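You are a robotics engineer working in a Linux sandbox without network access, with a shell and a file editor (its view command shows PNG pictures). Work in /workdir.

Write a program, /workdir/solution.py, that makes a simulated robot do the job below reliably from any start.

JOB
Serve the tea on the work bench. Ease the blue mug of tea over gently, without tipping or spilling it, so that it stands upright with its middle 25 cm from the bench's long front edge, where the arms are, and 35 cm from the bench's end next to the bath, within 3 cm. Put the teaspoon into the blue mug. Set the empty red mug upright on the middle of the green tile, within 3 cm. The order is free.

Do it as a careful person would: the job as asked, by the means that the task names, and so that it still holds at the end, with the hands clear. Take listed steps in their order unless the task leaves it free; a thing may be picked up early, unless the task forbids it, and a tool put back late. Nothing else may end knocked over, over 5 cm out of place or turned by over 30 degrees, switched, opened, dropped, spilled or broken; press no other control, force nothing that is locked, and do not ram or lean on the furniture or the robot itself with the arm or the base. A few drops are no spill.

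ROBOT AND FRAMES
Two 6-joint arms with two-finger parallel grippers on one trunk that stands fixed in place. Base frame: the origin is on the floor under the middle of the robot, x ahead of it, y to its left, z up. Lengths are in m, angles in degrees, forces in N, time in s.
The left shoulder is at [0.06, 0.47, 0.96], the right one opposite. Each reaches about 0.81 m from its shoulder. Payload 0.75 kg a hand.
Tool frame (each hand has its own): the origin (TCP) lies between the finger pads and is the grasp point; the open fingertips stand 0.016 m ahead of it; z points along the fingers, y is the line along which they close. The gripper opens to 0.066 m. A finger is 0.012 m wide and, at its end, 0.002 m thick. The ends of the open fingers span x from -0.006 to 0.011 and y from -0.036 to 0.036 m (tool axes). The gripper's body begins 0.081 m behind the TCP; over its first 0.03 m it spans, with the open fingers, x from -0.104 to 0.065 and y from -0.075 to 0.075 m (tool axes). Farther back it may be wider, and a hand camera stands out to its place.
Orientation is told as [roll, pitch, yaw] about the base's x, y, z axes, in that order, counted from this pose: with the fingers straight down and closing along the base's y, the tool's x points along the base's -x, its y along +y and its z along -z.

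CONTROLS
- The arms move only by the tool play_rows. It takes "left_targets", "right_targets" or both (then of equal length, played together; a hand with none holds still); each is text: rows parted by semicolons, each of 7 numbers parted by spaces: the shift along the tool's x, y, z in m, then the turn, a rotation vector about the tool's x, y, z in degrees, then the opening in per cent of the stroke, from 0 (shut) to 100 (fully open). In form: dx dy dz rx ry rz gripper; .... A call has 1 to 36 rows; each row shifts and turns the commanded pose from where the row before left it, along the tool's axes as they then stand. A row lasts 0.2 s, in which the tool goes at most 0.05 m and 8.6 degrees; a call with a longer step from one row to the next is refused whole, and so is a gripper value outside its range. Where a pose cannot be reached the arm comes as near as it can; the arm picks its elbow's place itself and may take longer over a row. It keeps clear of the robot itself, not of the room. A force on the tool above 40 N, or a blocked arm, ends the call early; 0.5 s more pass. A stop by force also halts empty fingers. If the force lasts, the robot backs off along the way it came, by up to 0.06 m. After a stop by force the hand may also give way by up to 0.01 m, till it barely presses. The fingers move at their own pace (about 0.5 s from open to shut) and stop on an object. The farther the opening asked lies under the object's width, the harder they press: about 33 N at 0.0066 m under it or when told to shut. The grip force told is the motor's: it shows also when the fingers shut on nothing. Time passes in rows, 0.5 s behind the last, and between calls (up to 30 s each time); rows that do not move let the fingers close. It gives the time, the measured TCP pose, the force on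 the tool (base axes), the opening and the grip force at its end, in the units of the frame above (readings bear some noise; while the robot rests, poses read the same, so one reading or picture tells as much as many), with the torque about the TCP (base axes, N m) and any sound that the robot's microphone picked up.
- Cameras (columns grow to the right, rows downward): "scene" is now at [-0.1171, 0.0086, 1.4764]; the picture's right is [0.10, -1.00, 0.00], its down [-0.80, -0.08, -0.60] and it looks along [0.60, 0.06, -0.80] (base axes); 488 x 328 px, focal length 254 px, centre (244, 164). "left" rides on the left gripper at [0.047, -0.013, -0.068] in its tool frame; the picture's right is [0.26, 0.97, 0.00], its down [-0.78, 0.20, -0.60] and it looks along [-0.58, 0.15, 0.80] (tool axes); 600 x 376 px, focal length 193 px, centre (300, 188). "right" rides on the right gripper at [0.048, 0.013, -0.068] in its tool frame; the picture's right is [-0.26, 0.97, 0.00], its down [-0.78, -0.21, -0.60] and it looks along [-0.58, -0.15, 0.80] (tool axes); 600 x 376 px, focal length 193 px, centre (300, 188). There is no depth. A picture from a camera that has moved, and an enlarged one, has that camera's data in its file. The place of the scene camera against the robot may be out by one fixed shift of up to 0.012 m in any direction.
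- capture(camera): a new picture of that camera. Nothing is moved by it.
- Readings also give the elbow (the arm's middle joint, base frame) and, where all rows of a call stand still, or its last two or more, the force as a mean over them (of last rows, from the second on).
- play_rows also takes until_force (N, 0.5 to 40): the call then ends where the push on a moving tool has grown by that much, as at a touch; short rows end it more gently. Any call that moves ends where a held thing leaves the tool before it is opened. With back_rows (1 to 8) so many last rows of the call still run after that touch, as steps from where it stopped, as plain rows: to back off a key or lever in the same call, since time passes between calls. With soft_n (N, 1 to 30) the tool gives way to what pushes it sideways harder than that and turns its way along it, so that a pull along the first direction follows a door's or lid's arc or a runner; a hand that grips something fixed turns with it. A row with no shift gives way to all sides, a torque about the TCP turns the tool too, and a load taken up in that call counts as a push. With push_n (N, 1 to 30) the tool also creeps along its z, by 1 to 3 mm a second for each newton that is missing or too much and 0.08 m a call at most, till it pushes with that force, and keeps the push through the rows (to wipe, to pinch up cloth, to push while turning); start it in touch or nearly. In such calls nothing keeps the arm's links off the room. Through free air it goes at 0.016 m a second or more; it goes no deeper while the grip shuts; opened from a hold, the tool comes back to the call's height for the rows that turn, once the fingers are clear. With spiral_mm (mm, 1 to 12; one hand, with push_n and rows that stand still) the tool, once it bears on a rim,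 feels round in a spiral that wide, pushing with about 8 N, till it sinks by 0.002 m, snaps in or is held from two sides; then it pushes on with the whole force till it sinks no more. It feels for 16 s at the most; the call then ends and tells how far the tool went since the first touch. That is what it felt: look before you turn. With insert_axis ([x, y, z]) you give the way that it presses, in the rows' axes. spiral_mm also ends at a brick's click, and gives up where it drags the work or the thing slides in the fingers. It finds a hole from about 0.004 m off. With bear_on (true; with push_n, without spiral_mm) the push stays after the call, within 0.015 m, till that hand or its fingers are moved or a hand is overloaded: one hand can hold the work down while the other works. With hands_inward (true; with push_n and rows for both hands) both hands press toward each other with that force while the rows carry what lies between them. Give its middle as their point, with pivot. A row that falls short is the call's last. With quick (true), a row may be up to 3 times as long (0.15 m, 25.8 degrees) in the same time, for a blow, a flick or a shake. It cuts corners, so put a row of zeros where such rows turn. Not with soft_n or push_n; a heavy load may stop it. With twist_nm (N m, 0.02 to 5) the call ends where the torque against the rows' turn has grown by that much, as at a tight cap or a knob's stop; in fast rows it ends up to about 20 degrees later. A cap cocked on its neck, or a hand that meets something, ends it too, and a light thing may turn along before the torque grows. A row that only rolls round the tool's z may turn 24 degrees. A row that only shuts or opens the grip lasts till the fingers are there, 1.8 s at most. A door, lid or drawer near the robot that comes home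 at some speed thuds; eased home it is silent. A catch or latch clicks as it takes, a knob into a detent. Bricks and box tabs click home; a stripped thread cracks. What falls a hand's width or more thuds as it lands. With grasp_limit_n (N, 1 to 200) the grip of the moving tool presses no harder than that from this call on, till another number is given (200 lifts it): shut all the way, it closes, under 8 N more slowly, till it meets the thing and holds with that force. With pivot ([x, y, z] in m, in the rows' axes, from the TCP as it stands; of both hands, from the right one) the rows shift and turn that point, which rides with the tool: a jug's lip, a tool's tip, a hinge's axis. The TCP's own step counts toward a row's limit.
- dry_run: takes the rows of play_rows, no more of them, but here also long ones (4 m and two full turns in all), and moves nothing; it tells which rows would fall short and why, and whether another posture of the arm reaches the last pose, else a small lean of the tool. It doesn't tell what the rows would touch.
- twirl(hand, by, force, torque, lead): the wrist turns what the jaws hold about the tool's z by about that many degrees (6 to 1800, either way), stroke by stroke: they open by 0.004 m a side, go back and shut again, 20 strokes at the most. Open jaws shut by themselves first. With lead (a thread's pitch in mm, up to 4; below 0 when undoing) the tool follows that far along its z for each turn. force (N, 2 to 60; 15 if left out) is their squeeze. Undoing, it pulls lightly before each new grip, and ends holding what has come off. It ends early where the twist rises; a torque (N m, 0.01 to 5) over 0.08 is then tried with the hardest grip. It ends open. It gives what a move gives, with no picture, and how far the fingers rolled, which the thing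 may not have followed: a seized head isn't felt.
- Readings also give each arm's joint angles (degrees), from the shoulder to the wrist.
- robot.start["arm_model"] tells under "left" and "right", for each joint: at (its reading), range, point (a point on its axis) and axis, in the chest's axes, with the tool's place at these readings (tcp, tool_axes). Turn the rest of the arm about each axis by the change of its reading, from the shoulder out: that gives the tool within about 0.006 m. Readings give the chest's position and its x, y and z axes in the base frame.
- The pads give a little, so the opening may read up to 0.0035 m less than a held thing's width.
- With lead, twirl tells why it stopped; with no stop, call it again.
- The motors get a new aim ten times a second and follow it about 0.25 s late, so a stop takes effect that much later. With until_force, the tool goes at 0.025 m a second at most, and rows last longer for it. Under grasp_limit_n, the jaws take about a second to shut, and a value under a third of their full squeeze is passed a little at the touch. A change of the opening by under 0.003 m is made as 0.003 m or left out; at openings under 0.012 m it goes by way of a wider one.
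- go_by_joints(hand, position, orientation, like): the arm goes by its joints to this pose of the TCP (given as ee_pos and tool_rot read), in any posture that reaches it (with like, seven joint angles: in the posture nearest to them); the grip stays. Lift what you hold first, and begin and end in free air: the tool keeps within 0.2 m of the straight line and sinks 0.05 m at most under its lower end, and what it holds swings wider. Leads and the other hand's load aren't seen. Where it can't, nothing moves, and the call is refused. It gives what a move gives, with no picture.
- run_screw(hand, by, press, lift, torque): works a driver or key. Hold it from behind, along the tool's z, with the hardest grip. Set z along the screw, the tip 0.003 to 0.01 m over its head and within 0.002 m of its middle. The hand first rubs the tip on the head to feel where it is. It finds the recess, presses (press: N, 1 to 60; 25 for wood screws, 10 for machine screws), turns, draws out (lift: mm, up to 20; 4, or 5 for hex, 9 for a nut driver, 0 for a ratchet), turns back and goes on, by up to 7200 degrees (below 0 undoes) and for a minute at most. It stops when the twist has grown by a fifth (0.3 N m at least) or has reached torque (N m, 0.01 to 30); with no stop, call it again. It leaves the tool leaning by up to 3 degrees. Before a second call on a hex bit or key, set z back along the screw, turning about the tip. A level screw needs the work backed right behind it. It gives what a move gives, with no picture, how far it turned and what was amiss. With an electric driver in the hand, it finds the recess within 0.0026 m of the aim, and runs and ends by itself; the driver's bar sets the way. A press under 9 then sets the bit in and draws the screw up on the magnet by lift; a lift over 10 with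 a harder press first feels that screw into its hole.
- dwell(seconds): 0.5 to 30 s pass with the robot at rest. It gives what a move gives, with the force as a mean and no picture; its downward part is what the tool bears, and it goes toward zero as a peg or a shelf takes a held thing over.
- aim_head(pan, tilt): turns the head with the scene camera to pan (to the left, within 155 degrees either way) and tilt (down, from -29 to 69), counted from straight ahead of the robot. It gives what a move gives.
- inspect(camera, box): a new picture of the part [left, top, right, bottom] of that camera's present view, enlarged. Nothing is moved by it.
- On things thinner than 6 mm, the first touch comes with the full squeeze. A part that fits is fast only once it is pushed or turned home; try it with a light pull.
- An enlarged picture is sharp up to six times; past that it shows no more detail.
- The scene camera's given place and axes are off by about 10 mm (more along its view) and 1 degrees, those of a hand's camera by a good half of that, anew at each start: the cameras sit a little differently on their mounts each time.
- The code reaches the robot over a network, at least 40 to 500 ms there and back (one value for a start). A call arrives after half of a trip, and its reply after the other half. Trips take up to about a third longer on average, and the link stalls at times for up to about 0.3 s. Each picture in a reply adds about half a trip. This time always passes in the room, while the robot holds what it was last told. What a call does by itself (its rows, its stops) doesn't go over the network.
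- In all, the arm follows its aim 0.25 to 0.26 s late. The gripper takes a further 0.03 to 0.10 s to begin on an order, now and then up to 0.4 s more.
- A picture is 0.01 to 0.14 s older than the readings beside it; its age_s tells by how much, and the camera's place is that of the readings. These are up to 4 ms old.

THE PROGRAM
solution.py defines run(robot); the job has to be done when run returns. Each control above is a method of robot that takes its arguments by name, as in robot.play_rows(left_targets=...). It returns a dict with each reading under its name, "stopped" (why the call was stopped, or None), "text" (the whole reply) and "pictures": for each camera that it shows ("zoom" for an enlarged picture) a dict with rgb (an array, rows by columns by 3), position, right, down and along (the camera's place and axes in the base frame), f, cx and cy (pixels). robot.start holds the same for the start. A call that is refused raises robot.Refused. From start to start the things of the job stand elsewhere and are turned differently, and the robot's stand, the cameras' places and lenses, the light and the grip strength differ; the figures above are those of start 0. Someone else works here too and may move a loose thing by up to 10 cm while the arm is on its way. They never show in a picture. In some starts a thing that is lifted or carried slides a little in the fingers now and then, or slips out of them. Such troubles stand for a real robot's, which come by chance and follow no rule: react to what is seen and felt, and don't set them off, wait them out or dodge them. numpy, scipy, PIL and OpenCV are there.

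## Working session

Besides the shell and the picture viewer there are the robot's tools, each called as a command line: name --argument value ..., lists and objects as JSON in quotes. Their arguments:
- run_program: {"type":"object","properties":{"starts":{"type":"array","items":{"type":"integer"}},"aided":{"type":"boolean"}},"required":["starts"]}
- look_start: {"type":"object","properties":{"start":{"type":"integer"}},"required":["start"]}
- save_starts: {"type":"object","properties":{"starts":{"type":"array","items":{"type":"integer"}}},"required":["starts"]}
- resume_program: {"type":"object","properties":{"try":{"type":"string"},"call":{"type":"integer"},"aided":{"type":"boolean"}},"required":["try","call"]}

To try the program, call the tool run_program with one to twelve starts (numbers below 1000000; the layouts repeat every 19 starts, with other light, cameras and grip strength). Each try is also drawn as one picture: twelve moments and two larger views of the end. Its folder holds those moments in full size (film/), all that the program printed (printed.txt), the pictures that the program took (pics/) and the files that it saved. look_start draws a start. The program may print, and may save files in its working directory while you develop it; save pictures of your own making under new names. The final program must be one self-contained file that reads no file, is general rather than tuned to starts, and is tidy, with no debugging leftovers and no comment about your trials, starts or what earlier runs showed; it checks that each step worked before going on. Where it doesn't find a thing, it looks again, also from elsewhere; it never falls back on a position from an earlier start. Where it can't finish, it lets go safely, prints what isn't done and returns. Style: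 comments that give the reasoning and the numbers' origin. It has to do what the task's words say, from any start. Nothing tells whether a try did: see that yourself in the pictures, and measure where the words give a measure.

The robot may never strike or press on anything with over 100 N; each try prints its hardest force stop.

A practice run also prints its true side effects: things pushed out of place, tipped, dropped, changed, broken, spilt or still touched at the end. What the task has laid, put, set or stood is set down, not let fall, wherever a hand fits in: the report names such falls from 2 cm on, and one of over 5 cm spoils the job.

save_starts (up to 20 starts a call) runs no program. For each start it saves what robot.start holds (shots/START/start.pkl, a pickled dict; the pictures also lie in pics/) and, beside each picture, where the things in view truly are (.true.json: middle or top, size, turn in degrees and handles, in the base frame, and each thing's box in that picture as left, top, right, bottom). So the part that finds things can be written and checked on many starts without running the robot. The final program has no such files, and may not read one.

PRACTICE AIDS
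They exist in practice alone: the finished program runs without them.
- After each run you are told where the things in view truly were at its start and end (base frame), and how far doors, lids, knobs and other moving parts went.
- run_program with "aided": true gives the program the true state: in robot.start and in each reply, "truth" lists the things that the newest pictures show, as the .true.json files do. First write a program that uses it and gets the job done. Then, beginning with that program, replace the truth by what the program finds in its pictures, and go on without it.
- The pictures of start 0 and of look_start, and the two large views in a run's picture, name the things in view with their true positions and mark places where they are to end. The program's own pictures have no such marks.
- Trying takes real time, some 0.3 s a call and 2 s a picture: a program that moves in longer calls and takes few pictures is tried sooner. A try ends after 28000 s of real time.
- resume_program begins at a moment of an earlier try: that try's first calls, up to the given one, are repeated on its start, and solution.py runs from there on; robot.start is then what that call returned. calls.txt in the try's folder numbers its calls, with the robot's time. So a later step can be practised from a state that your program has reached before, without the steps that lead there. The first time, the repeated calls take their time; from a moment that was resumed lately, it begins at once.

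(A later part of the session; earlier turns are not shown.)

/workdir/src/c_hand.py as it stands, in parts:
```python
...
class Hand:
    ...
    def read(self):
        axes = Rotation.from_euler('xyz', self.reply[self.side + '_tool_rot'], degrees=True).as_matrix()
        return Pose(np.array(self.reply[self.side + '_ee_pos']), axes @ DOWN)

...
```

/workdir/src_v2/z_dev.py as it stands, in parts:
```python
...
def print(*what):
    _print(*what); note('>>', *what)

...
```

```bash
cd /workdir; sed -n 228,520p runs/018_start12/log.txt | grep -v "pic \|grain\|mount" | cut -c1-170
```

```text
   blue mug [ 0.4646 -0.1423  0.8597  0.287  -0.0417] score 0.73 handle 166 -0.01
   spoon [ 0.3565 -0.2802  5.7521] score 0.85
   spoon in score 0.00
   STATE ['spoon'] red 0.020 blue 0.013
   PLAN spoon right gap 0.077 (0, 18)
   right t 151.1 7 rows aim [ 0.3126 -0.2616  1.0553] lag [-0. -0.  5.] [-0.7 -0.4  0.3] F [-0.1, 0.4, 5.3] w 0.064 
   right true [ 0.3112 -0.2727  1.0566] offset [ -1.  -10.9  -4. ] twist [ 3.8  3.4 -3.2]
   right t 154.6 8 rows aim [ 0.3139 -0.2735  0.9377] lag [1. 3. 5.] [-0.7 -0.5  0.6] F [0.9, -0.1, 6.6] w 0.0396 
   right true [ 0.3146 -0.2839  0.9379] offset [ -0.4 -13.7  -4.3] twist [ 3.4  3.  -4.8]
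   spoon [ 0.3583 -0.28    5.5954] score 0.81
   right t 156.4 1 rows aim [ 0.3182 -0.2735  0.9245] lag [1. 4. 5.] [-0.8 -0.8  0.4] F [-1.2, 1.3, 6.4] w 0.0396 
   right true [ 0.3192 -0.2828  0.9253] offset [ -0.4 -13.8  -4. ] twist [ 3.4  3.  -4.9]
   spoon [ 0.3577 -0.2796  5.8023] score 0.81
   right t 159.6 5 rows aim [ 0.3328 -0.2728  0.8943] lag [0. 5. 3.] [-0.5 -0.3  0.2] F [-2.5, -1.0, 4.4] w 0.0248 
   right true [ 0.3332 -0.2817  0.8944] offset [  0.1 -14.   -3.2] twist [ 3.2  2.7 -5.4]
   spoon [ 0.3545 -0.28    5.4817] score 0.63
   right t 161.9 2 rows aim [ 0.3333 -0.2732  0.8891] lag [1. 6. 4.] [-0.6 -0.5  0.4] F [0.1, 1.1, 5.8] w 0.0248 
   right t 162.9 2 rows aim [ 0.3333 -0.2732  0.8834] lag [2. 6. 4.] [-0.8 -0.3  0.4] F [-0.2, 2.7, 7.1] w 0.0248 
   right t 164.2 3 rows aim [ 0.3333 -0.2732  0.8771] lag [2. 5. 4.] [-0.7 -0.3  0.5] F [1.0, 2.5, 8.5] w 0.0248 
   right t 166.1 13 rows aim [ 0.3333 -0.2732  0.8643] lag [ 2.  6. 15.] [-0.7 -0.5  0.6] F [1.4, 2.1, -0.6] w 0.0248 stopped in row 6 (right hand): the force on the tool
   right t 167.6 3 rows aim [ 0.3333 -0.2732  0.8761] lag [1. 5. 3.] [ 0.2  0.2 -0.4] F [3.2, 2.3, 0.5] w 0.0063 
   right t 168.6 2 rows aim [ 0.3333 -0.2732  0.8761] lag [1. 5. 3.] [ 0.2  0.2 -0.4] F [1.8, 1.9, 0.6] w 0.0063 
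   right t 170.4 6 rows aim [ 0.3333 -0.2732  0.9161] lag [-2.  2. -6.] [ 1.   1.5 -0.7] F [1.2, 0.6, -10.8] w 0.0063 
   right t 172.7 8 rows aim [ 0.3369 -0.2701  1.0595] lag [ 2.  6. -7.] [ 0.9  1.6 -0.9] F [2.0, 1.9, -7.5] w 0.0063 
   INJECT lay back
   right t 177.9 23 rows aim [ 0.4649 -0.1268  1.0821] lag [1. 4. 4.] [ 0.5 -0.5 -0.6] F [1.1, -1.2, 5.0] w 0.0063 
   right t 178.8 1 rows aim [ 0.4649 -0.1268  1.0889] lag [ 1.  4. -3.] [ 0.5 -0.7  0.4] F [-12.6, -6.6, -4.7] w 0.0063 
   right t 184.1 23 rows aim [ 0.3347 -0.2683  1.0532] lag [ 4.  7. -2.] [ 0.3  1.2 -0.1] F [10.0, 8.6, 2.3] w 0.0059 
   right t 186.7 10 rows aim [ 0.3309 -0.2756  0.9063] lag [1. 4. 9.] [ 0.1  0.2 -0. ] F [0.0, 1.0, 7.3] w 0.0059 
   right t 189.4 10 rows aim [ 0.3309 -0.2756  0.8778] lag [2. 4. 9.] [ 0.2  0.2 -0.1] F [1.8, 0.9, 7.3] w 0.0059 
   right t 190.6 3 rows aim [ 0.3309 -0.2756  0.8715] lag [2. 5. 8.] [ 0.2  0.1 -0.1] F [-0.5, 1.2, 7.7] w 0.0059 
   right t 192.4 6 rows aim [ 0.3309 -0.2756  0.8659] lag [ 3.  6. 14.] [-0.  -0.3  0. ] F [-0.7, -1.5, -2.1] w 0.0059 stopped in row 6 (right hand): the force on the too
   >> Setback: injected
   right t 194.2 4 rows aim [ 0.3309 -0.2756  0.8706] lag [2. 6. 9.] [-0.1  0.2  0.2] F [-1.6, -2.0, -1.8] w 0.0241 
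   right t 195.3 2 rows aim [ 0.3309 -0.2756  0.8706] lag [2. 6. 9.] [-0.1  0.2  0.2] F [-1.7, -1.7, -2.4] w 0.0241 
   right t 197.3 7 rows aim [ 0.3118 -0.2722  0.9409] lag [1. 3. 2.] [ 0.8  1.  -0.3] F [2.6, 0.3, -10.1] w 0.0241 
   right t 198.8 4 rows aim [ 0.313  -0.2687  1.0532] lag [3. 5. 0.] [ 0.9  0.8 -0.2] F [1.3, 0.5, -7.1] w 0.0241 
   right t 201.0 7 rows aim [ 0.28 -0.5   1.16] lag [1. 5. 8.] [-0.5 -0.1 -0. ] F [-7.9, 2.3, -11.6] w 0.066 
   TRUE teaspoon (0.352, -0.272, 0.867) 6.0 0 [0.86, 0.874]
   tile [0.5219 0.189  0.0204] score 0.82
   red mug [ 0.5418  0.1902  0.8666  0.1272 -0.9223] score 0.70 handle -164 -0.01
   blue mug [ 0.4645 -0.1423  0.8597  0.27    0.0264] score 0.74 handle 166 -0.01
   spoon [ 0.3534 -0.2828  6.3791] score 0.86
   spoon in score 0.19
   STATE ['spoon'] red 0.020 blue 0.013
   PLAN spoon right gap 0.082 (0, 18)
   right t 205.3 7 rows aim [ 0.314  -0.2732  1.0532] lag [ 1.  5. 14.] [-0.1 -0.4  0.3] F [-0.6, 0.0, 6.2] w 0.066 
   right true [ 0.3148 -0.2792  1.0638] offset [ -0.6 -10.5  -3.4] twist [ 4.   3.3 -3.1]
   right t 208.8 9 rows aim [ 0.3088 -0.2818  0.9284] lag [ 4.  6. 15.] [-0.4 -0.4  0.3] F [1.4, 0.2, 7.0] w 0.0399 
   right true [ 0.3119 -0.2892  0.9383] offset [ -0.8 -13.5  -4.6] twist [ 3.4  3.  -4.8]
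   spoon [ 0.3551 -0.2827  6.1087] score 0.81
   right t 210.5 1 rows aim [ 0.3126 -0.2795  0.9148] lag [ 3.  7. 14.] [-0.3 -0.3  0.3] F [-0.2, 1.7, 6.4] w 0.0399 
   right true [ 0.3154 -0.2852  0.925 ] offset [ -0.1 -12.8  -4. ] twist [ 3.4  3.  -5. ]
   spoon [ 0.3539 -0.2823  6.1937] score 0.82
   right t 213.1 5 rows aim [ 0.3272 -0.2792  0.8849] lag [ 4.  8. 14.] [-0.5 -0.4 -0. ] F [-0.3, 1.9, 7.4] w 0.0251 
   right true [ 0.331  -0.2851  0.8953] offset [  0.3 -13.9  -3.8] twist [ 3.2  2.7 -5.4]
   spoon [ 0.3507 -0.2826  6.2573] score 0.64
   right t 215.2 3 rows aim [ 0.3261 -0.279   0.8788] lag [ 4.  7. 14.] [-0.3 -0.6  0.1] F [0.4, 1.7, 8.1] w 0.0251 
   right t 216.2 2 rows aim [ 0.3261 -0.279   0.8742] lag [ 4.  8. 14.] [-0.4 -0.6  0.1] F [1.0, 1.9, 7.3] w 0.0251 
   right t 217.3 2 rows aim [ 0.3261 -0.279   0.8683] lag [ 4.  7. 14.] [-0.3 -0.6  0.2] F [0.6, 1.9, 8.1] w 0.0251 
   right t 219.1 14 rows aim [ 0.3261 -0.279   0.8552] lag [ 5.  8. 24.] [-0.3 -0.7  0.1] F [1.8, 1.6, -0.3] w 0.0248 stopped in row 6 (right hand): the force on the tool
   right t 220.7 3 rows aim [ 0.3261 -0.279   0.8673] lag [ 3.  7. 12.] [ 0.1  0.5 -0. ] F [2.9, 2.6, -0.2] w 0.0066 
   right t 221.7 2 rows aim [ 0.3261 -0.279   0.8673] lag [ 3.  7. 12.] [ 0.1  0.5 -0. ] F [2.1, 2.1, 0.0] w 0.0066 
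   right t 224.2 6 rows aim [ 0.3261 -0.279   0.9073] lag [0. 5. 4.] [ 0.8  1.9 -0.5] F [-2.9, -3.6, -2.3] w 0.0 stopped in row 6 (right hand): the held thing left the to
   >> Setback: the right hand was stopped in row 6 (right hand): the held thing left the tool; the commanded pose is now the measured one
   right t 226.1 4 rows aim [ 0.3266 -0.2741  0.9109] lag [ 1. -0.  0.] [ 0.1 -0.1  0.1] F [3.8, 2.6, 2.7] w 0.0241 
   right t 227.1 2 rows aim [ 0.3266 -0.2741  0.9109] lag [ 0. -0.  0.] [ 0.1 -0.1  0.1] F [3.5, 3.1, 1.8] w 0.0241 
   right t 228.9 6 rows aim [ 0.3083 -0.275   0.9733] lag [-1. -2. -8.] [ 0.7  0.7 -0.2] F [1.1, 0.2, -9.9] w 0.0241 
   right t 230.2 3 rows aim [ 0.3074 -0.2774  1.0538] lag [ 0.  1. -9.] [ 0.7  0.9 -0.3] F [2.1, 1.2, -7.5] w 0.0241 
   right t 232.2 7 rows aim [ 0.28 -0.5   1.16] lag [-1.  0. -3.] [-0.2 -0.4 -0.5] F [-7.0, 0.3, -10.5] w 0.066 
   TRUE teaspoon (0.341, -0.277, 0.867) 6.0 18 [0.856, 0.879]
   tile [0.522  0.189  0.0075] score 0.82
   red mug [ 0.5418  0.1903  0.8666  0.193  -0.9296] score 0.71 handle -164 -0.01
   blue mug [ 0.4645 -0.1423  0.8597  0.2457  0.003 ] score 0.74 handle 166 -0.01
   spoon [ 0.3435 -0.2888  4.4283] score 0.76
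   spoon in score 0.19
   STATE ['spoon'] red 0.020 blue 0.013
   PLAN spoon right gap 0.091 (0, 18)
   right t 236.5 7 rows aim [ 0.3038 -0.278   1.0538] lag [-0. -3.  4.] [-0.2 -0.3  0.2] F [-0.3, -1.2, 6.3] w 0.066 
   right true [ 0.3024 -0.2919  1.0539] offset [ -1.2 -11.2  -4.3] twist [ 3.9  3.3 -3.2]
   right t 239.8 8 rows aim [ 0.3008 -0.2783  0.9389] lag [ 1. -0.  5.] [-0.2 -0.6  0.3] F [1.2, 0.3, 6.4] w 0.0393 
   right true [ 0.3005 -0.2929  0.9392] offset [ -1.2 -14.1  -4.9] twist [ 3.5  3.  -4.6]
   spoon [ 0.3442 -0.2892  3.9773] score 0.76
   right t 241.8 2 rows aim [ 0.3051 -0.2774  0.9244] lag [1. 1. 5.] [-0.1 -0.6  0.4] F [-0.7, 1.9, 7.0] w 0.0393 
   right true [ 0.3051 -0.2909  0.9247] offset [ -0.9 -14.3  -4.4] twist [ 3.5  2.9 -4.8]
   spoon [ 0.3441 -0.2891  4.0503] score 0.75
   right t 244.3 5 rows aim [ 0.32   -0.2773  0.8948] lag [0. 2. 5.] [-0.2 -0.7  0.1] F [0.6, 1.3, 7.1] w 0.0251 
   right true [ 0.3207 -0.2899  0.8958] offset [  0.3 -14.7  -3.8] twist [ 3.3  2.7 -5.3]
   spoon [ 0.3483 -0.2897  2.8782] score 0.62
   right t 246.4 3 rows aim [ 0.3193 -0.2783  0.8881] lag [1. 3. 5.] [-0.2 -0.7 -0.1] F [-0.8, 1.7, 6.5] w 0.0251 
   right t 247.4 2 rows aim [ 0.3193 -0.2783  0.8832] lag [1. 3. 5.] [-0.4 -0.6 -0.2] F [-1.1, 1.9, 7.7] w 0.0251 
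   right t 248.7 3 rows aim [ 0.3193 -0.2783  0.8768] lag [2. 3. 5.] [-0.3 -0.7 -0.2] F [0.3, 1.2, 7.4] w 0.0251 
   right t 250.5 13 rows aim [ 0.3193 -0.2783  0.8644] lag [ 2.  2. 15.] [-0.4 -0.7 -0.2] F [1.8, 1.6, 3.8] w 0.0248 stopped in row 6 (right hand): the force on the tool 
   right t 252.0 3 rows aim [ 0.3193 -0.2783  0.8758] lag [1. 2. 3.] [0.1 0.4 0.3] F [4.7, 7.9, 1.9] w 0.0059 
   right t 253.1 2 rows aim [ 0.3193 -0.2783  0.8758] lag [1. 2. 3.] [0.1 0.4 0.3] F [3.4, 6.7, 2.2] w 0.0059 
   right t 254.7 5 rows aim [ 0.3193 -0.2783  0.9158] lag [-2. -1. -5.] [ 0.7  1.5 -0.1] F [1.0, 0.8, -10.3] w 0.0059 
   right t 257.1 8 rows aim [ 0.3223 -0.2751  1.0587] lag [  0.   1. -48.] [ 1.1  2.  -0.2] F [-1.7, -3.1, -3.5] w 0.0 stopped in row 6 (right hand): the held thing left 
   >> Setback: the right hand was stopped in row 6 (right hand): the held thing left the tool; the commanded pose is now the measured one
   right t 258.9 4 rows aim [ 0.3224 -0.2743  1.0102] lag [0. 0. 0.] [-0.1 -0.  -0. ] F [-1.7, -2.8, -3.4] w 0.0241 
   right t 260.0 2 rows aim [ 0.3224 -0.2743  1.0102] lag [0. 0. 0.] [-0.1 -0.  -0. ] F [-2.3, -1.8, -3.1] w 0.0241 
   right t 261.8 6 rows aim [ 0.3033 -0.2751  1.0726] lag [ 2. -1. -8.] [ 0.9  1.  -0.2] F [2.3, 0.1, -7.6] w 0.0241 
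   right t 262.7 1 rows aim [ 0.3051 -0.2758  1.0642] lag [-0.  1.  1.] [ 0. -0.  0.] F [-1.6, 0.2, -0.2] w 0.0241 
   right t 264.7 7 rows aim [ 0.28 -0.5   1.16] lag [-1.  1. -3.] [-0.3 -0.6 -0. ] F [-7.5, 1.6, -10.1] w 0.066 
   TRUE teaspoon (0.284, -0.288, 0.867) 26.0 5 [0.859, 0.875]
   tile [ 0.5219  0.189  -0.0275] score 0.82
   red mug [ 0.5419  0.19    0.8666  0.0316 -0.9491] score 0.71 handle 16 -0.01
   blue mug [ 0.4645 -0.1424  0.8597  0.2408  0.0018] score 0.74 handle 166 -0.01
   spoon [ 0.2856 -0.299  26.1539] score 0.78
   spoon in score 0.20
   STATE ['spoon'] red 0.020 blue 0.013
   PLAN spoon right gap 0.121 (0, 18)
   right t 268.6 6 rows aim [ 0.2497 -0.3017  1.0538] lag [ 1. -2.  2.] [ 0.2 -0.3  0.2] F [1.7, 1.3, 6.7] w 0.066 
   right true [ 0.249  -0.3125  1.0529] offset [-1.7 -8.7 -2.9] twist [ 3.6  3.5 -3. ]
   right t 271.7 8 rows aim [ 0.2467 -0.3077  0.9399] lag [1. 0. 4.] [-0.2 -0.8  0.5] F [0.6, -1.7, 7.1] w 0.0399 
   right true [ 0.2467 -0.3181  0.9405] offset [ -1.1 -10.7  -3.8] twist [ 3.2  3.4 -4.6]
   spoon [ 0.2876 -0.2976 25.9503] score 0.71
   right t 273.5 2 rows aim [ 0.252  -0.3045  0.924 ] lag [1. 1. 5.] [-0.2 -1.   0.5] F [-2.1, 1.5, 7.3] w 0.0399 
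   right true [ 0.2529 -0.3151  0.9251] offset [  0.1 -11.6  -3.9] twist [ 3.1  3.3 -4.6]
   spoon [ 0.287  -0.298  26.1173] score 0.72
   right t 275.9 5 rows aim [ 0.2645 -0.2979  0.894 ] lag [1. 2. 5.] [-0.1 -0.8 -0.1] F [-0.2, 1.4, 7.8] w 0.0251 
   right true [ 0.2666 -0.3088  0.896 ] offset [  0.7 -12.9  -2.8] twist [ 3.   3.1 -5.3]
   spoon [ 0.2856 -0.2986 26.1711] score 0.57
   right t 277.9 3 rows aim [ 0.2633 -0.2977  0.8872] lag [1. 1. 4.] [ 0.1 -0.9 -0.1] F [-0.4, 0.7, 7.2] w 0.0251 
   right t 279.0 2 rows aim [ 0.2633 -0.2977  0.8827] lag [2. 2. 4.] [ 0.  -0.9  0. ] F [0.0, 1.2, 8.7] w 0.0251 
   right t 280.2 3 rows aim [ 0.2633 -0.2977  0.8766] lag [2. 2. 4.] [-0.  -0.9 -0.1] F [-0.8, 1.5, 8.3] w 0.0251 
   right t 281.9 14 rows aim [ 0.2633 -0.2977  0.8634] lag [ 3.  1. 15.] [-0.2 -0.9  0.2] F [0.6, 0.9, -2.4] w 0.0248 stopped in row 5 (right hand): the force on the tool
   right t 283.4 3 rows aim [ 0.2633 -0.2977  0.8757] lag [1. 1. 3.] [ 0.2  0.5 -0.1] F [4.0, 0.3, 0.1] w 0.0063 
   right t 284.4 2 rows aim [ 0.2633 -0.2977  0.8757] lag [1. 1. 3.] [ 0.2  0.5 -0.2] F [3.2, 0.1, 0.3] w 0.0063 
   right t 286.1 5 rows aim [ 0.2633 -0.2977  0.9157] lag [-1. -2. -4.] [ 0.6  1.7 -0.5] F [1.7, 0.6, -10.4] w 0.0063 
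   right t 288.0 8 rows aim [ 0.2652 -0.2952  1.0564] lag [ -1.  -1. -86.] [ 0.6  2.7 -0.7] F [1.7, 1.3, -0.4] w 0.0 stopped in row 4 (right hand): the held thing left th
   >> Setback: the right hand was stopped in row 4 (right hand): the held thing left the tool; the commanded pose is now the measured one
   right t 289.8 4 rows aim [ 0.2646 -0.2962  0.9703] lag [ 0. -0. -0.] [0. 0. 0.] F [2.4, 2.1, 2.5] w 0.0241 
   right t 290.9 2 rows aim [ 0.2646 -0.2962  0.9703] lag [-0. -0. -0.] [0. 0. 0.] F [0.7, 1.4, 2.1] w 0.0241 
   right t 292.8 6 rows aim [ 0.2477 -0.3042  1.0324] lag [ 1. -1. -7.] [ 0.4  0.9 -0.1] F [2.0, 1.3, -8.6] w 0.0241 
   right t 293.6 1 rows aim [ 0.2485 -0.3054  1.0528] lag [ 0. -0. -5.] [ 0.1  0.4 -0. ] F [-1.3, -0.3, -6.9] w 0.0241 
   right t 295.5 6 rows aim [ 0.28 -0.5   1.16] lag [-2.  1. -3.] [-0.2 -0.2 -0.2] F [-7.7, 1.0, -10.4] w 0.0657 
   TRUE teaspoon (0.271, -0.297, 0.867) 26.0 18 [0.856, 0.879]
   tile [ 0.522   0.189  -0.0233] score 0.82
   red mug [ 0.5419  0.1903  0.8666  0.2047 -0.9288] score 0.71 handle -164 -0.01
   blue mug [ 0.4646 -0.1422  0.8597  0.2924 -0.0581] score 0.73 handle 166 -0.01
   spoon [ 0.2739 -0.3084 24.2295] score 0.61
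   spoon in score 0.21
   STATE ['spoon'] red 0.020 blue 0.013
   PLAN spoon right gap 0.136 (0, 18)
   right t 299.3 6 rows aim [ 0.2372 -0.3118  1.0528] lag [ 1. -1.  0.] [0.4 0.2 0.3] F [5.3, 5.3, 6.1] w 0.0657 
   right true [ 0.2366 -0.3216  1.0497] offset [-2.  -8.5 -3.3] twist [ 3.7  3.5 -2.9]
   right t 302.5 8 rows aim [ 0.2343 -0.3167  0.942 ] lag [1. 0. 4.] [-0.3 -0.6  0.4] F [0.7, -1.5, 7.2] w 0.0399 
   right true [ 0.2338 -0.3282  0.9418] offset [ -1.4 -11.6  -4.1] twist [ 3.3  3.5 -4.4]
   spoon [ 0.2757 -0.3078 23.7113] score 0.65
   right t 304.3 2 rows aim [ 0.2399 -0.3123  0.9249] lag [0. 1. 4.] [-0.2 -0.8  0.1] F [-1.3, 0.5, 7.4] w 0.0399 
   right true [ 0.2396 -0.3231  0.9245] offset [ -0.8 -11.6  -4.1] twist [ 3.2  3.4 -4.7]
   spoon [ 0.2754 -0.3076 23.9638] score 0.66
   right t 306.7 5 rows aim [ 0.2537 -0.3066  0.8956] lag [1. 1. 4.] [ 0.1 -0.6  0.2] F [-1.6, 1.6, 8.1] w 0.0248 
   right true [ 0.2546 -0.3176  0.8963] offset [ -0.1 -12.5  -3.3] twist [ 3.   3.  -5.3]
   spoon [ 0.2738 -0.3076 23.89  ] score 0.48
   right t 308.7 3 rows aim [ 0.2525 -0.3064  0.8885] lag [2. 1. 4.] [-0.1 -0.6  0. ] F [-1.7, 1.4, 8.7] w 0.0248 
   right t 309.8 2 rows aim [ 0.2525 -0.3064  0.8834] lag [2. 1. 4.] [-0.2 -0.5  0.1] F [0.7, 0.1, 8.5] w 0.0248 
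   right t 311.0 3 rows aim [ 0.2525 -0.3064  0.8771] lag [2. 1. 4.] [-0.1 -0.5  0.1] F [0.1, 0.9, 8.6] w 0.0248 
   right t 312.6 13 rows aim [ 0.2525 -0.3064  0.8646] lag [ 2.  1. 14.] [-0.1 -0.7  0.1] F [1.2, 2.8, 2.7] w 0.0248 stopped in row 5 (right hand): the force on the tool 
   right t 314.0 3 rows aim [ 0.2525 -0.3064  0.8761] lag [2. 1. 3.] [ 0.1  0.4 -0.1] F [3.4, 2.3, 0.4] w 0.0059 
   right t 315.1 2 rows aim [ 0.2525 -0.3064  0.8761] lag [2. 1. 3.] [ 0.2  0.4 -0.1] F [3.4, 1.1, 0.4] w 0.0059 
   right t 316.9 6 rows aim [ 0.2525 -0.3064  0.9161] lag [-2. -3. -4.] [ 0.3  1.6 -0.4] F [0.4, 3.4, -10.6] w 0.0059 
   right t 319.3 8 rows aim [ 0.2557 -0.3031  1.057 ] lag [ 2.  1. -4.] [ 0.4  1.6 -0.6] F [-0.2, 3.5, -9.1] w 0.0059 
   INJECT spoon drop
   SOUND ['heard: thud']
   right t 320.6 2 rows aim [ 0.2557 -0.3031  1.057 ] lag [ 2. -0. -3.] [ 0.2  1.6 -0.2] F [0.8, -1.2, -8.9] w 0.0172 
   right t 321.8 3 rows aim [ 0.2557 -0.3031  1.057 ] lag [ 2. -0. -2.] [ 0.2  1.5 -0.2] F [1.2, 0.5, -6.7] w 0.0172 
   right t 323.1 3 rows aim [ 0.2557 -0.3031  1.057 ] lag [ 2. -0. -2.] [ 0.2  1.5 -0.2] F [-0.4, -1.6, -5.6] w 0.0 
   right t 324.1 2 rows aim [ 0.2557 -0.3031  1.057 ] lag [ 2.  0. -2.] [ 0.2  1.4 -0.2] F [-0.2, 0.2, -5.9] w 0.0 
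   hang from Hang(tip=array([-0.0869,  0.    ,  0.0314]), droop=np.float64(17.67262777585227))
   right t 329.8 25 rows aim [ 0.4653 -0.1273  1.0846] lag [-0. -1. -2.] [ 1.  -1.1  0. ] F [-12.1, -7.3, -3.1] w 0.0 
   TRUE teaspoon (0.27, -0.289, 0.867) 29.0 13 [0.857, 0.878]
   right true [ 0.4743 -0.143   1.0911] offset [  9.1 -14.6   8.7] twist [ 4.4  3.5 -3.1]
   >> Setback: the teaspoon has slipped from the fingers
   right t 335.2 20 rows aim [ 0.28 -0.5   1.16] lag [ 7.  1. -3.] [-0.7  1.9 -0.1] F [2.5, 1.4, -7.8] w 0.066 
   tile [ 0.5219  0.189  -0.0205] score 0.82
   red mug [ 0.542   0.1901  0.8666  0.0974 -0.9768] score 0.70 handle -164 -0.01
   blue mug [ 0.4645 -0.1422  0.8597  0.2919 -0.0159] score 0.74 handle 166 -0.01
   spoon [ 0.2735 -0.2993 31.5619] score 0.70
   spoon in score 0.20
   STATE ['spoon'] red 0.020 blue 0.013
   PLAN spoon right gap 0.130 (0, 18)
   right t 339.1 6 rows aim [ 0.2307 -0.3054  1.0413] lag [ 4. -2.  4.] [0.4 1.  0.2] F [5.0, 5.0, 6.0] w 0.066 
   right true [ 0.2317 -0.3151  1.0426] offset [-2.6 -7.4 -2.8] twist [ 3.4  3.7 -3. ]
   right t 342.0 7 rows aim [ 0.2348 -0.3127  0.9376] lag [ 1. -0.  8.] [-0.3  0.   0.1] F [0.2, -1.0, 7.4] w 0.0403 
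   right true [ 0.2352 -0.3236  0.9417] offset [ -1.1 -10.7  -3.7] twist [ 3.2  3.4 -4.5]
   spoon [ 0.2713 -0.2999 30.6994] score 0.48
   right t 343.8 2 rows aim [ 0.2369 -0.3092  0.9206] lag [ 1. -1.  8.] [-0.2  0.   0.1] F [1.1, -0.1, 8.2] w 0.0403 
   right true [ 0.2374 -0.3208  0.9252] offset [ -0.5 -10.9  -3. ] twist [ 3.   3.4 -4.9]
   spoon [ 0.2724 -0.2994 30.5298] score 0.50
   right t 346.2 5 rows aim [ 0.2511 -0.3     0.8906] lag [0. 0. 7.] [-0.1  0.2 -0.2] F [-0.3, 0.5, 7.9] w 0.0254 
   right true [ 0.2518 -0.3118  0.8949] offset [  0.4 -12.3  -2.5] twist [ 3.   3.1 -5.3]
   spoon [ 0.2772 -0.2962 31.2044] score 0.44
   right t 348.1 2 rows aim [ 0.251  -0.2998  0.8848] lag [2. 1. 7.] [ 0.1 -0.   0.1] F [-1.5, 2.1, 7.5] w 0.0254 
   right t 349.1 2 rows aim [ 0.251  -0.2998  0.8797] lag [2. 1. 7.] [ 0.  -0.   0.1] F [-0.1, 0.5, 7.9] w 0.0254 
   right t 350.4 3 rows aim [ 0.251  -0.2998  0.8732] lag [2. 1. 7.] [-0.   0.1 -0. ] F [-0.5, 1.3, 7.6] w 0.0254 
   right t 352.0 13 rows aim [ 0.251  -0.2998  0.8611] lag [ 2.  1. 17.] [0.  0.2 0.2] F [-1.7, -2.0, -5.7] w 0.0254 stopped in row 5 (right hand): the force on the tool 
   right t 353.8 3 rows aim [ 0.251  -0.2998  0.8723] lag [ 1. -0.  6.] [-0.3  0.3 -0.5] F [4.4, 7.8, 1.2] w 0.0059 
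   right t 354.9 2 rows aim [ 0.251  -0.2998  0.8723] lag [ 1. -0.  6.] [-0.3  0.3 -0.5] F [4.5, 7.6, 1.8] w 0.0059 
   right t 356.7 6 rows aim [ 0.251  -0.2998  0.9123] lag [-1. -3. -1.] [ 0.   1.6 -0.6] F [1.8, 2.8, -11.0] w 0.0059 
   right t 358.9 8 rows aim [ 0.2536 -0.2969  1.0531] lag [ 2. -0. -2.] [ 0.   1.8 -0.6] F [1.5, 3.4, -8.5] w 0.0059 
   hang from Hang(tip=array([-0.0934,  0.    ,  0.034 ]), droop=np.float64(17.706707161424752))
   right t 364.8 26 rows aim [ 0.4651 -0.1268  1.0908] lag [-1. -1.  1.] [ 0.9 -0.9  0. ] F [-12.8, -7.6, -3.9] w 0.0059 
   TRUE teaspoon (0.471, -0.128, 1.076) -123.0 83 [1.005, 1.148]
   right true [ 0.4732 -0.1432  1.1   ] offset [  9.3 -15.2   8.2] twist [ 4.6  3.6 -3. ]
   TRUE teaspoon (0.472, -0.128, 1.077) -123.0 83 [1.006, 1.148]
   blue mug [ 0.4651 -0.1424  0.8597  0.2047 -0.4309] score 0.71 handle 166 -0.01
   hang [-0.0857  0.      0.0339] 21 score 0.50
   right t 368.2 8 rows aim [ 0.4584 -0.1211  1.0463] lag [2. 0. 8.] [0.6 0.1 0. ] F [2.5, -0.8, 6.6] w 0.0059 
   right t 369.2 2 rows aim [ 0.4555 -0.1225  1.0394] lag [1. 1. 7.] [ 0.5  0.  -0.2] F [2.6, -0.9, 6.1] w 0.0059 
```

View /workdir/runs/018_start12/film.png

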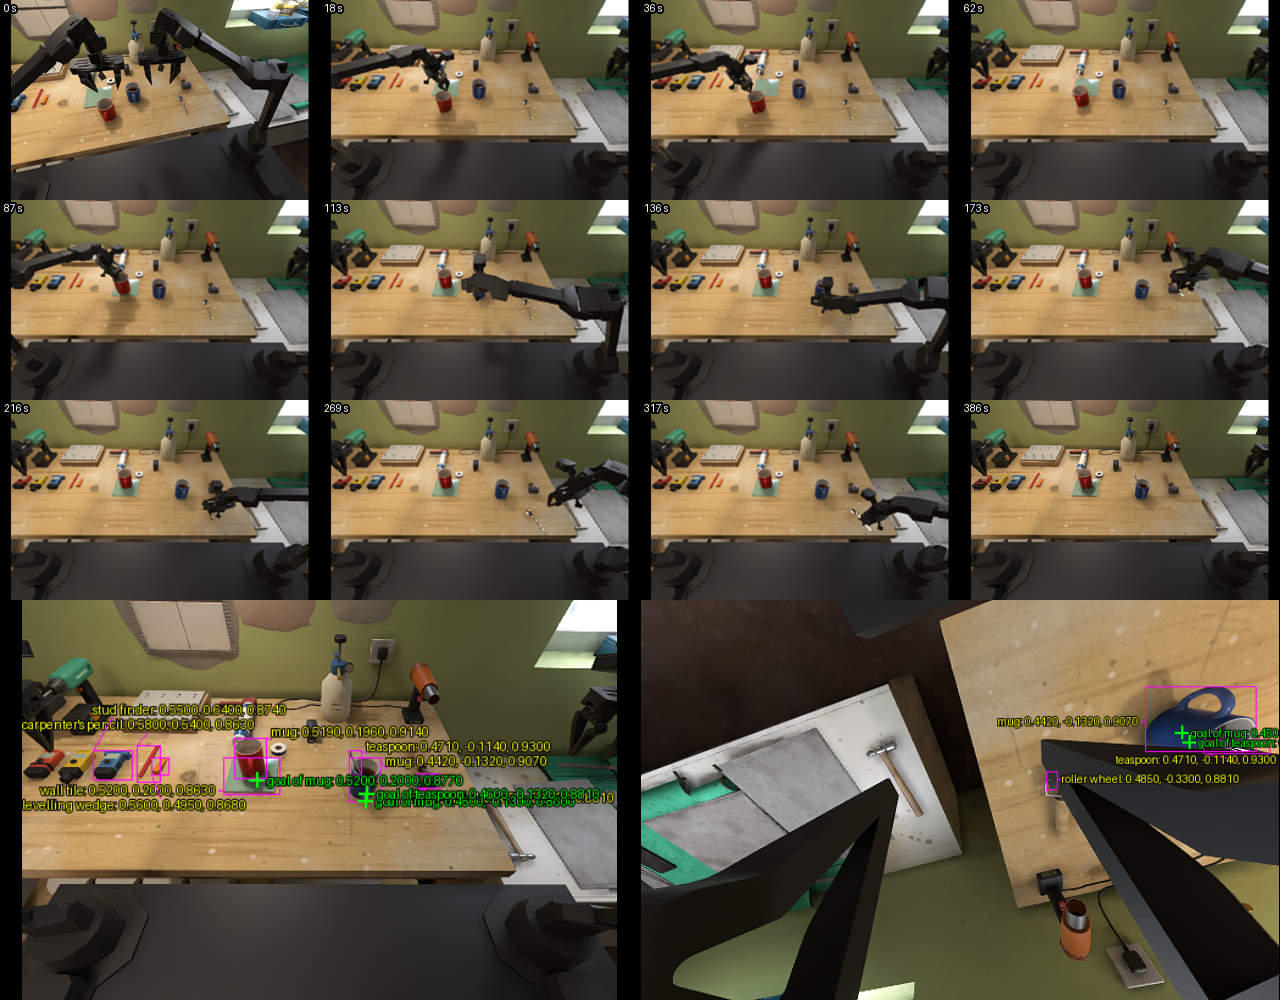

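```bash
cd /workdir; grep -n "" runs/018_start12/calls.txt | sed -n '1,3p;168,182p' | cut -c1-200; cat src/z_dev.py; cat dev/build.sh dev/final.sh
```

```text
1:1 2.8 s play_rows
2:2 5.5 s play_rows
3:3 6.8 s aim_head
168:168 219.1 s play_rows
169:169 220.7 s play_rows
170:170 221.7 s play_rows
171:171 224.2 s play_rows
172:172 226.1 s play_rows
173:173 227.1 s play_rows
174:174 228.9 s play_rows
175:175 230.2 s play_rows
176:176 232.2 s play_rows
177:177 232.4 s inspect
178:178 232.6 s inspect
179:179 232.8 s inspect
180:180 233.0 s inspect
181:181 233.2 s inspect
182:182 233.4 s inspect


# ---- development only
import pickle as _pickle
_log = None
def note(*what):
    global _log
    if _log is None:
        _log = open('log.txt', 'w')
    with np.printoptions(precision=4, suppress=True, linewidth=220):
        _print('  ', *what, file=_log, flush=True)

_print = print
def print(*what):
    _print(*what); note('>>', *what)

class Spy:
    def __init__(self, robot):
        self._r, self.start, self.Refused, self.n, self.seen, self.truth = robot, robot.start, robot.Refused, 0, {}, {}
    def __getattr__(self, name):
        def call(**kw):
            self.n += 1
            reply = getattr(self._r, name)(**kw)
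            if name in ('capture', 'inspect'):
                note('pic', self.n, name, kw['camera'])
                for t in reply.get('truth') or []:
                    if t['name'] in ('mug', 'teaspoon', 'wall tile'):
                        key = (t['name'], tuple(t['centre']), t['yaw'], t.get('tilt'))
                        self.truth[t['name']] = t
                        if key not in self.seen:
                            self.seen[key] = 1
                            note('TRUE', *key, t.get('foot_top_z'))
            if 'sound' in str(reply.get('text', '')).lower() or 'heard' in str(reply.get('text', '')).lower():
                note('SOUND', [l for l in reply['text'].split('\n') if 'sound' in l.lower() or 'heard' in l.lower()])
            return reply
        return call

def keep(name, **what):
    for k, v in what.items():
        if isinstance(v, View):
            v = copy.copy(v); v.rgb = v.rgb.astype(np.float16); what[k] = v.__dict__
        elif hasattr(v, '_fields'):
            what[k] = tuple(v)
    _pickle.dump(what, open('%s_%03d.pkl' % (name, SPY.n), 'wb'))

_run = run
def run(robot):
    global SPY
    SPY = Spy(robot)
    _run(SPY)
cd /workdir/src; cat a_head.py b_vision.py c_hand.py d_job.py z_dev.py $1 > ../solution.py; cd ..; python3 -c "import solution"
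cd /workdir/src; cat a_head.py b_vision.py c_hand.py d_job.py | grep -vE "^\s*(note|keep)\(|# DEV" > ../solution.py; cd ..; python3 -c "import solution"; awk 'length>120{print FILENAME": "FNR": "length}' solution.py; wc solution.py
```

```bash
cd /workdir; cat > solution.py <<'EOF'
import numpy as np, cv2
from scipy.spatial.transform import Rotation
DOWN = np.diag([-1.0, 1.0, -1.0])
def run(robot):
    r = robot.start
    axes = Rotation.from_euler('xyz', r['right_tool_rot'], degrees=True).as_matrix() @ DOWN
    up = np.array([0,0,1.]) @ axes
    def show(tag):
        rep = robot.inspect(camera='right', box=[230, 90, 430, 290])
        cv2.imwrite('z_%s.png' % tag, rep['pictures']['zoom']['rgb'][..., ::-1])
        rep = robot.capture(camera='right')
        for t in rep.get('truth') or []:
            if t['name'] == 'teaspoon': print(tag, t['centre'], t['yaw'], t.get('tilt'), t.get('foot_top_z'))
    print(r['right_ee_pos'], r['right_width'], r['right_grip_force'])
    show('0')
    for i in range(8):
        d = up * 0.0067
        rep = robot.play_rows(right_targets='%.5f %.5f %.5f 0 0 0 0' % tuple(d))
        print(rep['time_s'], rep['right_ee_pos'], rep['right_width'], rep['right_grip_force'], rep['stopped'])
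        show(str(i + 1))
EOF
```

```text
(no output)
```

resume_program --try "018_start12" --call 170 --aided true

```text
start 12: the program ran to its end; ended at 233 s after 26 calls; force stops 0; side effects: none; picture: runs/019_start12/film.png
truly, at the start (base frame, m): mug middle [0.444, -0.002, 0.907], turned 180.0 degrees; work bench top [0.59, 0.37, 0.86], turned -180.0 degrees; teaspoon middle [0.356, -0.269, 0.867], turned 5.0 degrees; mug middle [0.352, 0.139, 0.907], turned 180.0 degrees; wall tile middle [0.52, 0.2, 0.863], turned -180.0 degrees; roller wheel middle [0.485, -0.33, 0.881], turned to 0.0 degrees (shut 0.0, open 360.0)
truly, at the end (base frame, m): mug middle [0.441, -0.132, 0.907], turned -178.0 degrees; work bench top [0.59, 0.37, 0.86], turned -180.0 degrees; teaspoon middle [0.344, -0.276, 0.867], turned 6.0 degrees; mug middle [0.519, 0.196, 0.914], turned -167.0 degrees; wall tile middle [0.52, 0.2, 0.863], turned 180.0 degrees; roller wheel middle [0.485, -0.33, 0.881], turned to 0.0 degrees (shut 0.0, open 360.0); seam roller middle [0.571, -0.342, 0.875], turned 180.0 degrees; levelling wedge middle [0.56, 0.495, 0.868], turned -180.0 degrees; carpenter's pencil middle [0.58, 0.54, 0.863], turned -180.0 degrees; stud finder middle [0.55, 0.64, 0.874], turned -90.0 degrees
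truly, parts that move: roller wheel turns from 0 (shut) to 360 (open) degrees: 0 at the start, 0 to 0 on the way, 0 at the end; sealant gun trigger turns from 0 (shut) to 19 (open) degrees: -0 at the start, -0 to -0 on the way, -0 at the end; sprayer pump slides from 0 (shut) to 55 (open) mm: -0 at the start, -0 to -0 on the way, -0 at the end
[0.3294, -0.272, 0.8794] 0.0066 33.4
0 [0.352, -0.273, 0.867] 7.0 2 [0.859, 0.875]
223.0 [0.3271, -0.274, 0.8793] 0.0066 33.0 None
1 [0.349, -0.275, 0.867] 7.0 1 [0.86, 0.875]
224.3 [0.3256, -0.2749, 0.8845] 0.0063 33.0 None
2 [0.348, -0.276, 0.872] 7.0 1 [0.864, 0.88]
225.6 [0.3259, -0.2748, 0.8908] 0.0063 33.1 None
3 [0.348, -0.275, 0.879] 7.0 1 [0.87, 0.887]
226.9 [0.3265, -0.2745, 0.8973] 0.0063 33.3 None
4 [0.349, -0.275, 0.885] 7.0 1 [0.877, 0.893]
228.1 [0.3268, -0.2748, 0.9046] 0.0 8.2 None
5 [0.344, -0.276, 0.867] 6.0 0 [0.86, 0.874]
229.5 [0.3268, -0.2745, 0.9058] 0.0 22.5 stopped in row 1 (right hand): the held thing left the tool; the commanded pose is now the measured one
6 [0.344, -0.276, 0.867] 6.0 0 [0.86, 0.874]
230.8 [0.3254, -0.276, 0.9068] 0.0 22.2 None
7 [0.344, -0.276, 0.867] 6.0 0 [0.86, 0.874]
232.1 [0.325, -0.2765, 0.9106] 0.0 22.6 None
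8 [0.344, -0.276, 0.867] 6.0 0 [0.86, 0.874]
```

```bash
cd /workdir/runs/019_start12; python3 -c "
import cv2,numpy as np
ims=[cv2.resize(cv2.imread('z_%d.png'%i),(500,500)) for i in (0,2,4,5)]
cv2.imwrite('/workdir/dev/o.png',np.vstack([np.hstack(ims[:2]),np.hstack(ims[2:])]))"
```

```text
(no output)
```

View /workdir/dev/o.png

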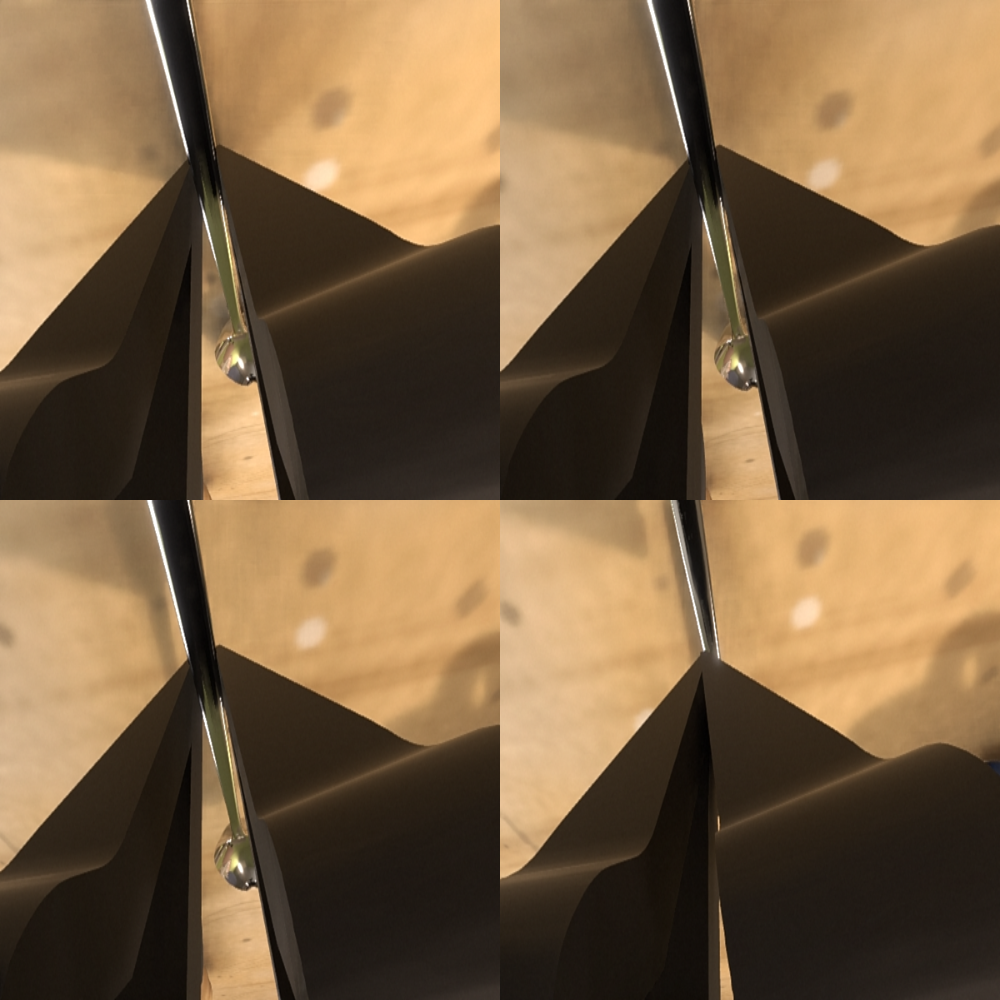

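```bash
cd /workdir; cat > solution.py <<'EOF'
import numpy as np, cv2
from scipy.spatial.transform import Rotation
DOWN = np.diag([-1.0, 1.0, -1.0])
def run(robot):
    r = robot.start
    axes = Rotation.from_euler('xyz', r['right_tool_rot'], degrees=True).as_matrix() @ DOWN
    def go(tag, ds):
        rep = robot.play_rows(right_targets=';'.join('%.5f %.5f %.5f 0 0 0 0' % tuple(np.array(d) @ axes) for d in ds))
        print(tag, rep['time_s'], rep['right_ee_pos'], rep['right_width'], rep['right_grip_force'], rep['stopped'])
        rep = robot.capture(camera='right')
        for t in rep.get('truth') or []:
            if t['name'] == 'teaspoon': print('   ', t['centre'], t['yaw'], t.get('tilt'), t.get('foot_top_z'))
    go('up', [(0, 0, .0067)] * 3)
    robot.dwell(seconds=20)
    go('dwelt', [(0, 0, 0)])
    go('shake', [(0, .02, 0), (0, -.02, 0)] * 6)
    go('shake', [(.02, 0, 0), (-.02, 0, 0)] * 6)
    for i in range(4):
        go('up', [(0, 0, .0067)])
EOF
```

```text
(no output)
```

resume_program --try "018_start12" --call 170 --aided true

```text
start 12: the program ran to its end; ended at 255 s after 17 calls; force stops 0; side effects: none; picture: runs/020_start12/film.png
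truly, at the start (base frame, m): mug middle [0.444, -0.002, 0.907], turned 180.0 degrees; work bench top [0.59, 0.37, 0.86], turned -180.0 degrees; teaspoon middle [0.356, -0.269, 0.867], turned 5.0 degrees; mug middle [0.352, 0.139, 0.907], turned 180.0 degrees; wall tile middle [0.52, 0.2, 0.863], turned -180.0 degrees; roller wheel middle [0.485, -0.33, 0.881], turned to 0.0 degrees (shut 0.0, open 360.0)
truly, at the end (base frame, m): mug middle [0.441, -0.132, 0.907], turned -178.0 degrees; work bench top [0.59, 0.37, 0.86], turned -180.0 degrees; teaspoon middle [0.346, -0.264, 0.867], turned 7.0 degrees; mug middle [0.519, 0.196, 0.914], turned -167.0 degrees; wall tile middle [0.52, 0.2, 0.863], turned 180.0 degrees; roller wheel middle [0.485, -0.33, 0.881], turned to 0.0 degrees (shut 0.0, open 360.0); seam roller middle [0.571, -0.342, 0.875], turned 180.0 degrees; levelling wedge middle [0.56, 0.495, 0.868], turned -180.0 degrees; stud finder button middle [0.542, 0.64, 0.891], slid to -0.0 (shut 0.0, open 0.003); carpenter's pencil middle [0.58, 0.54, 0.863], turned -180.0 degrees; stud finder middle [0.55, 0.64, 0.874], turned -90.0 degrees
truly, parts that move: roller wheel turns from 0 (shut) to 360 (open) degrees: 0 at the start, 0 to 0 on the way, 0 at the end; stud finder button slides from 0 (shut) to 3 (open) mm: -0 at the start, -0 to -0 on the way, -0 at the end
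up 223.0 [0.3259, -0.2751, 0.8912] 0.0063 33.3 None
    [0.348, -0.276, 0.879] 7.0 2 [0.87, 0.887]
dwelt 244.7 [0.3279, -0.2734, 0.8957] 0.0063 32.8 None
    [0.35, -0.275, 0.883] 6.0 2 [0.875, 0.891]
shake 246.8 [0.3293, -0.2632, 0.9003] 0.0 22.7 stopped in row 4 (right hand): the held thing left the tool; the commanded pose is now the measured one
    [0.346, -0.264, 0.867] 7.0 5 [0.859, 0.875]
shake 250.0 [0.3319, -0.2626, 0.896] 0.0 22.8 None
    [0.346, -0.264, 0.867] 7.0 5 [0.859, 0.875]
up 251.1 [0.3286, -0.265, 0.8989] 0.0 22.5 None
    [0.346, -0.264, 0.867] 7.0 5 [0.859, 0.875]
up 252.2 [0.3278, -0.2658, 0.9056] 0.0 23.0 None
    [0.346, -0.264, 0.867] 7.0 5 [0.859, 0.875]
up 253.2 [0.3278, -0.2652, 0.9124] 0.0 23.0 None
    [0.346, -0.264, 0.867] 7.0 5 [0.859, 0.875]
up 254.3 [0.3273, -0.2652, 0.9183] 0.0 22.7 None
    [0.346, -0.264, 0.867] 7.0 5 [0.859, 0.875]
```

```bash
cd /workdir; python3 - <<'EOF'
s=open('solution.py').read()
s=s[:s.index("    go('up', [(0, 0, .0067)] * 3)")]
s+='''    go('up', [(0, 0, .005)] * 2)
    go('shake', [(0, .02, 0), (0, -.02, 0)] * 6)
    go('shake', [(.02, 0, 0), (-.02, 0, 0)] * 6)
    go('shake', [(0, .04, 0), (0, -.04, 0)] * 6)
'''
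open('solution.py','w').write(s)
EOF
```

```text
(no output)
```

resume_program --try "018_start12" --call 170 --aided true

```text
start 12: the program ran to its end; ended at 232 s after 8 calls; force stops 0; side effects: none; picture: runs/021_start12/film.png
truly, at the start (base frame, m): mug middle [0.444, -0.002, 0.907], turned 180.0 degrees; work bench top [0.59, 0.37, 0.86], turned -180.0 degrees; teaspoon middle [0.356, -0.269, 0.867], turned 5.0 degrees; mug middle [0.352, 0.139, 0.907], turned 180.0 degrees; wall tile middle [0.52, 0.2, 0.863], turned -180.0 degrees; roller wheel middle [0.485, -0.33, 0.881], turned to 0.0 degrees (shut 0.0, open 360.0)
truly, at the end (base frame, m): mug middle [0.441, -0.132, 0.907], turned -178.0 degrees; work bench top [0.59, 0.37, 0.86], turned -180.0 degrees; teaspoon middle [0.35, -0.26, 0.867], turned 11.0 degrees; mug middle [0.519, 0.196, 0.914], turned -167.0 degrees; wall tile middle [0.52, 0.2, 0.863], turned 180.0 degrees; roller wheel middle [0.485, -0.33, 0.881], turned to 0.0 degrees (shut 0.0, open 360.0); seam roller middle [0.571, -0.342, 0.875], turned 180.0 degrees; levelling wedge middle [0.56, 0.495, 0.868], turned -180.0 degrees; stud finder button middle [0.542, 0.64, 0.891], slid to -0.0 (shut 0.0, open 0.003); carpenter's pencil middle [0.58, 0.54, 0.863], turned -180.0 degrees; stud finder middle [0.55, 0.64, 0.874], turned -90.0 degrees
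truly, parts that move: roller wheel turns from 0 (shut) to 360 (open) degrees: 0 at the start, 0 to 0 on the way, 0 at the end; stud finder button slides from 0 (shut) to 3 (open) mm: -0 at the start, -0 to -0 on the way, -0 at the end
up 222.8 [0.3258, -0.2752, 0.8811] 0.0063 33.3 None
    [0.348, -0.276, 0.869] 7.0 1 [0.861, 0.877]
shake 226.1 [0.3286, -0.272, 0.8849] 0.0063 33.3 None
    [0.351, -0.274, 0.872] 6.0 1 [0.864, 0.88]
shake 229.4 [0.3307, -0.273, 0.8851] 0.0063 32.6 None
    [0.353, -0.274, 0.873] 6.0 2 [0.865, 0.881]
shake 231.5 [0.3294, -0.2601, 0.8858] 0.0 22.8 stopped in row 5 (right hand): the held thing left the tool; the commanded pose is now the measured one
    [0.35, -0.26, 0.867] 11.0 5 [0.859, 0.875]
```

```bash
cd /workdir; grep -n " 168.6 s\| 253.1 s" runs/018_start12/calls.txt; for r in 017_start100 017_start105; do grep -A22 "PLAN spoon" runs/$r/log.txt | grep -v "pic \|grain\|mount" | cut -c1-140 | tail -4; done; grep -n "stopped in row" runs/017_start100/log.txt | cut -c1-60;  sed -i 's/^    go(.shake., \[(0, .04, 0), (0, -.04, 0)\] \* 6)/&\n    go("shake", [(.04, 0, 0), (-.04, 0, 0)] * 6)\n    go("up", [(0, 0, .03)] * 3)\n    go("shake", [(0, 0, .04), (0, 0, -.04)] * 6)/' solution.py; tail -8 solution.py
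```

```text
136:136 168.6 s play_rows
196:196 253.1 s play_rows
   right true [ 0.4174 -0.1689  0.894 ] offset [-14.9   8.9  -3.1] twist [-0.7  0.8 -2.5]
   spoon [ 0.4378 -0.1644 10.6851] score 0.60
   right t 72.0 2 rows aim [ 0.4319 -0.1796  0.887 ] lag [-0.  2.  4.] [-0.6 -0.   0.1] F [-3.0, -1.8, 3.9] w 0.0248 
   right t 73.1 2 rows aim [ 0.4319 -0.1796  0.8832] lag [1. 3. 6.] [-0.8 -0.3  0.2] F [2.6, 1.5, 5.3] w 0.0248 
   right true [ 0.388  -0.338   0.8957] offset [19.3  5.1 -1.2] twist [-3.4 -1.8  5.6]
   spoon [  0.41    -0.349  335.4501] score 0.48
   right t 123.4 3 rows aim [ 0.3702 -0.3484  0.8849] lag [0. 4. 4.] [-1.5  0.7  0.3] F [3.0, 1.8, 7.3] w 0.0253 
   right t 124.5 2 rows aim [ 0.3702 -0.3484  0.8811] lag [1. 4. 5.] [-1.6  0.7  0.2] F [2.5, 3.0, 7.5] w 0.0253 
63:   left t 46.0 18 rows aim [0.5449 0.2827 0.9316] lag [ 2
106:   right t 76.9 14 rows aim [ 0.4319 -0.1796  0.8622] la
            if t['name'] == 'teaspoon': print('   ', t['centre'], t['yaw'], t.get('tilt'), t.get('foot_top_z'))
    go('up', [(0, 0, .005)] * 2)
    go('shake', [(0, .02, 0), (0, -.02, 0)] * 6)
    go('shake', [(.02, 0, 0), (-.02, 0, 0)] * 6)
    go('shake', [(0, .04, 0), (0, -.04, 0)] * 6)
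    go("shake", [(.04, 0, 0), (-.04, 0, 0)] * 6)
    go("up", [(0, 0, .03)] * 3)
    go("shake", [(0, 0, .04), (0, 0, -.04)] * 6)
```

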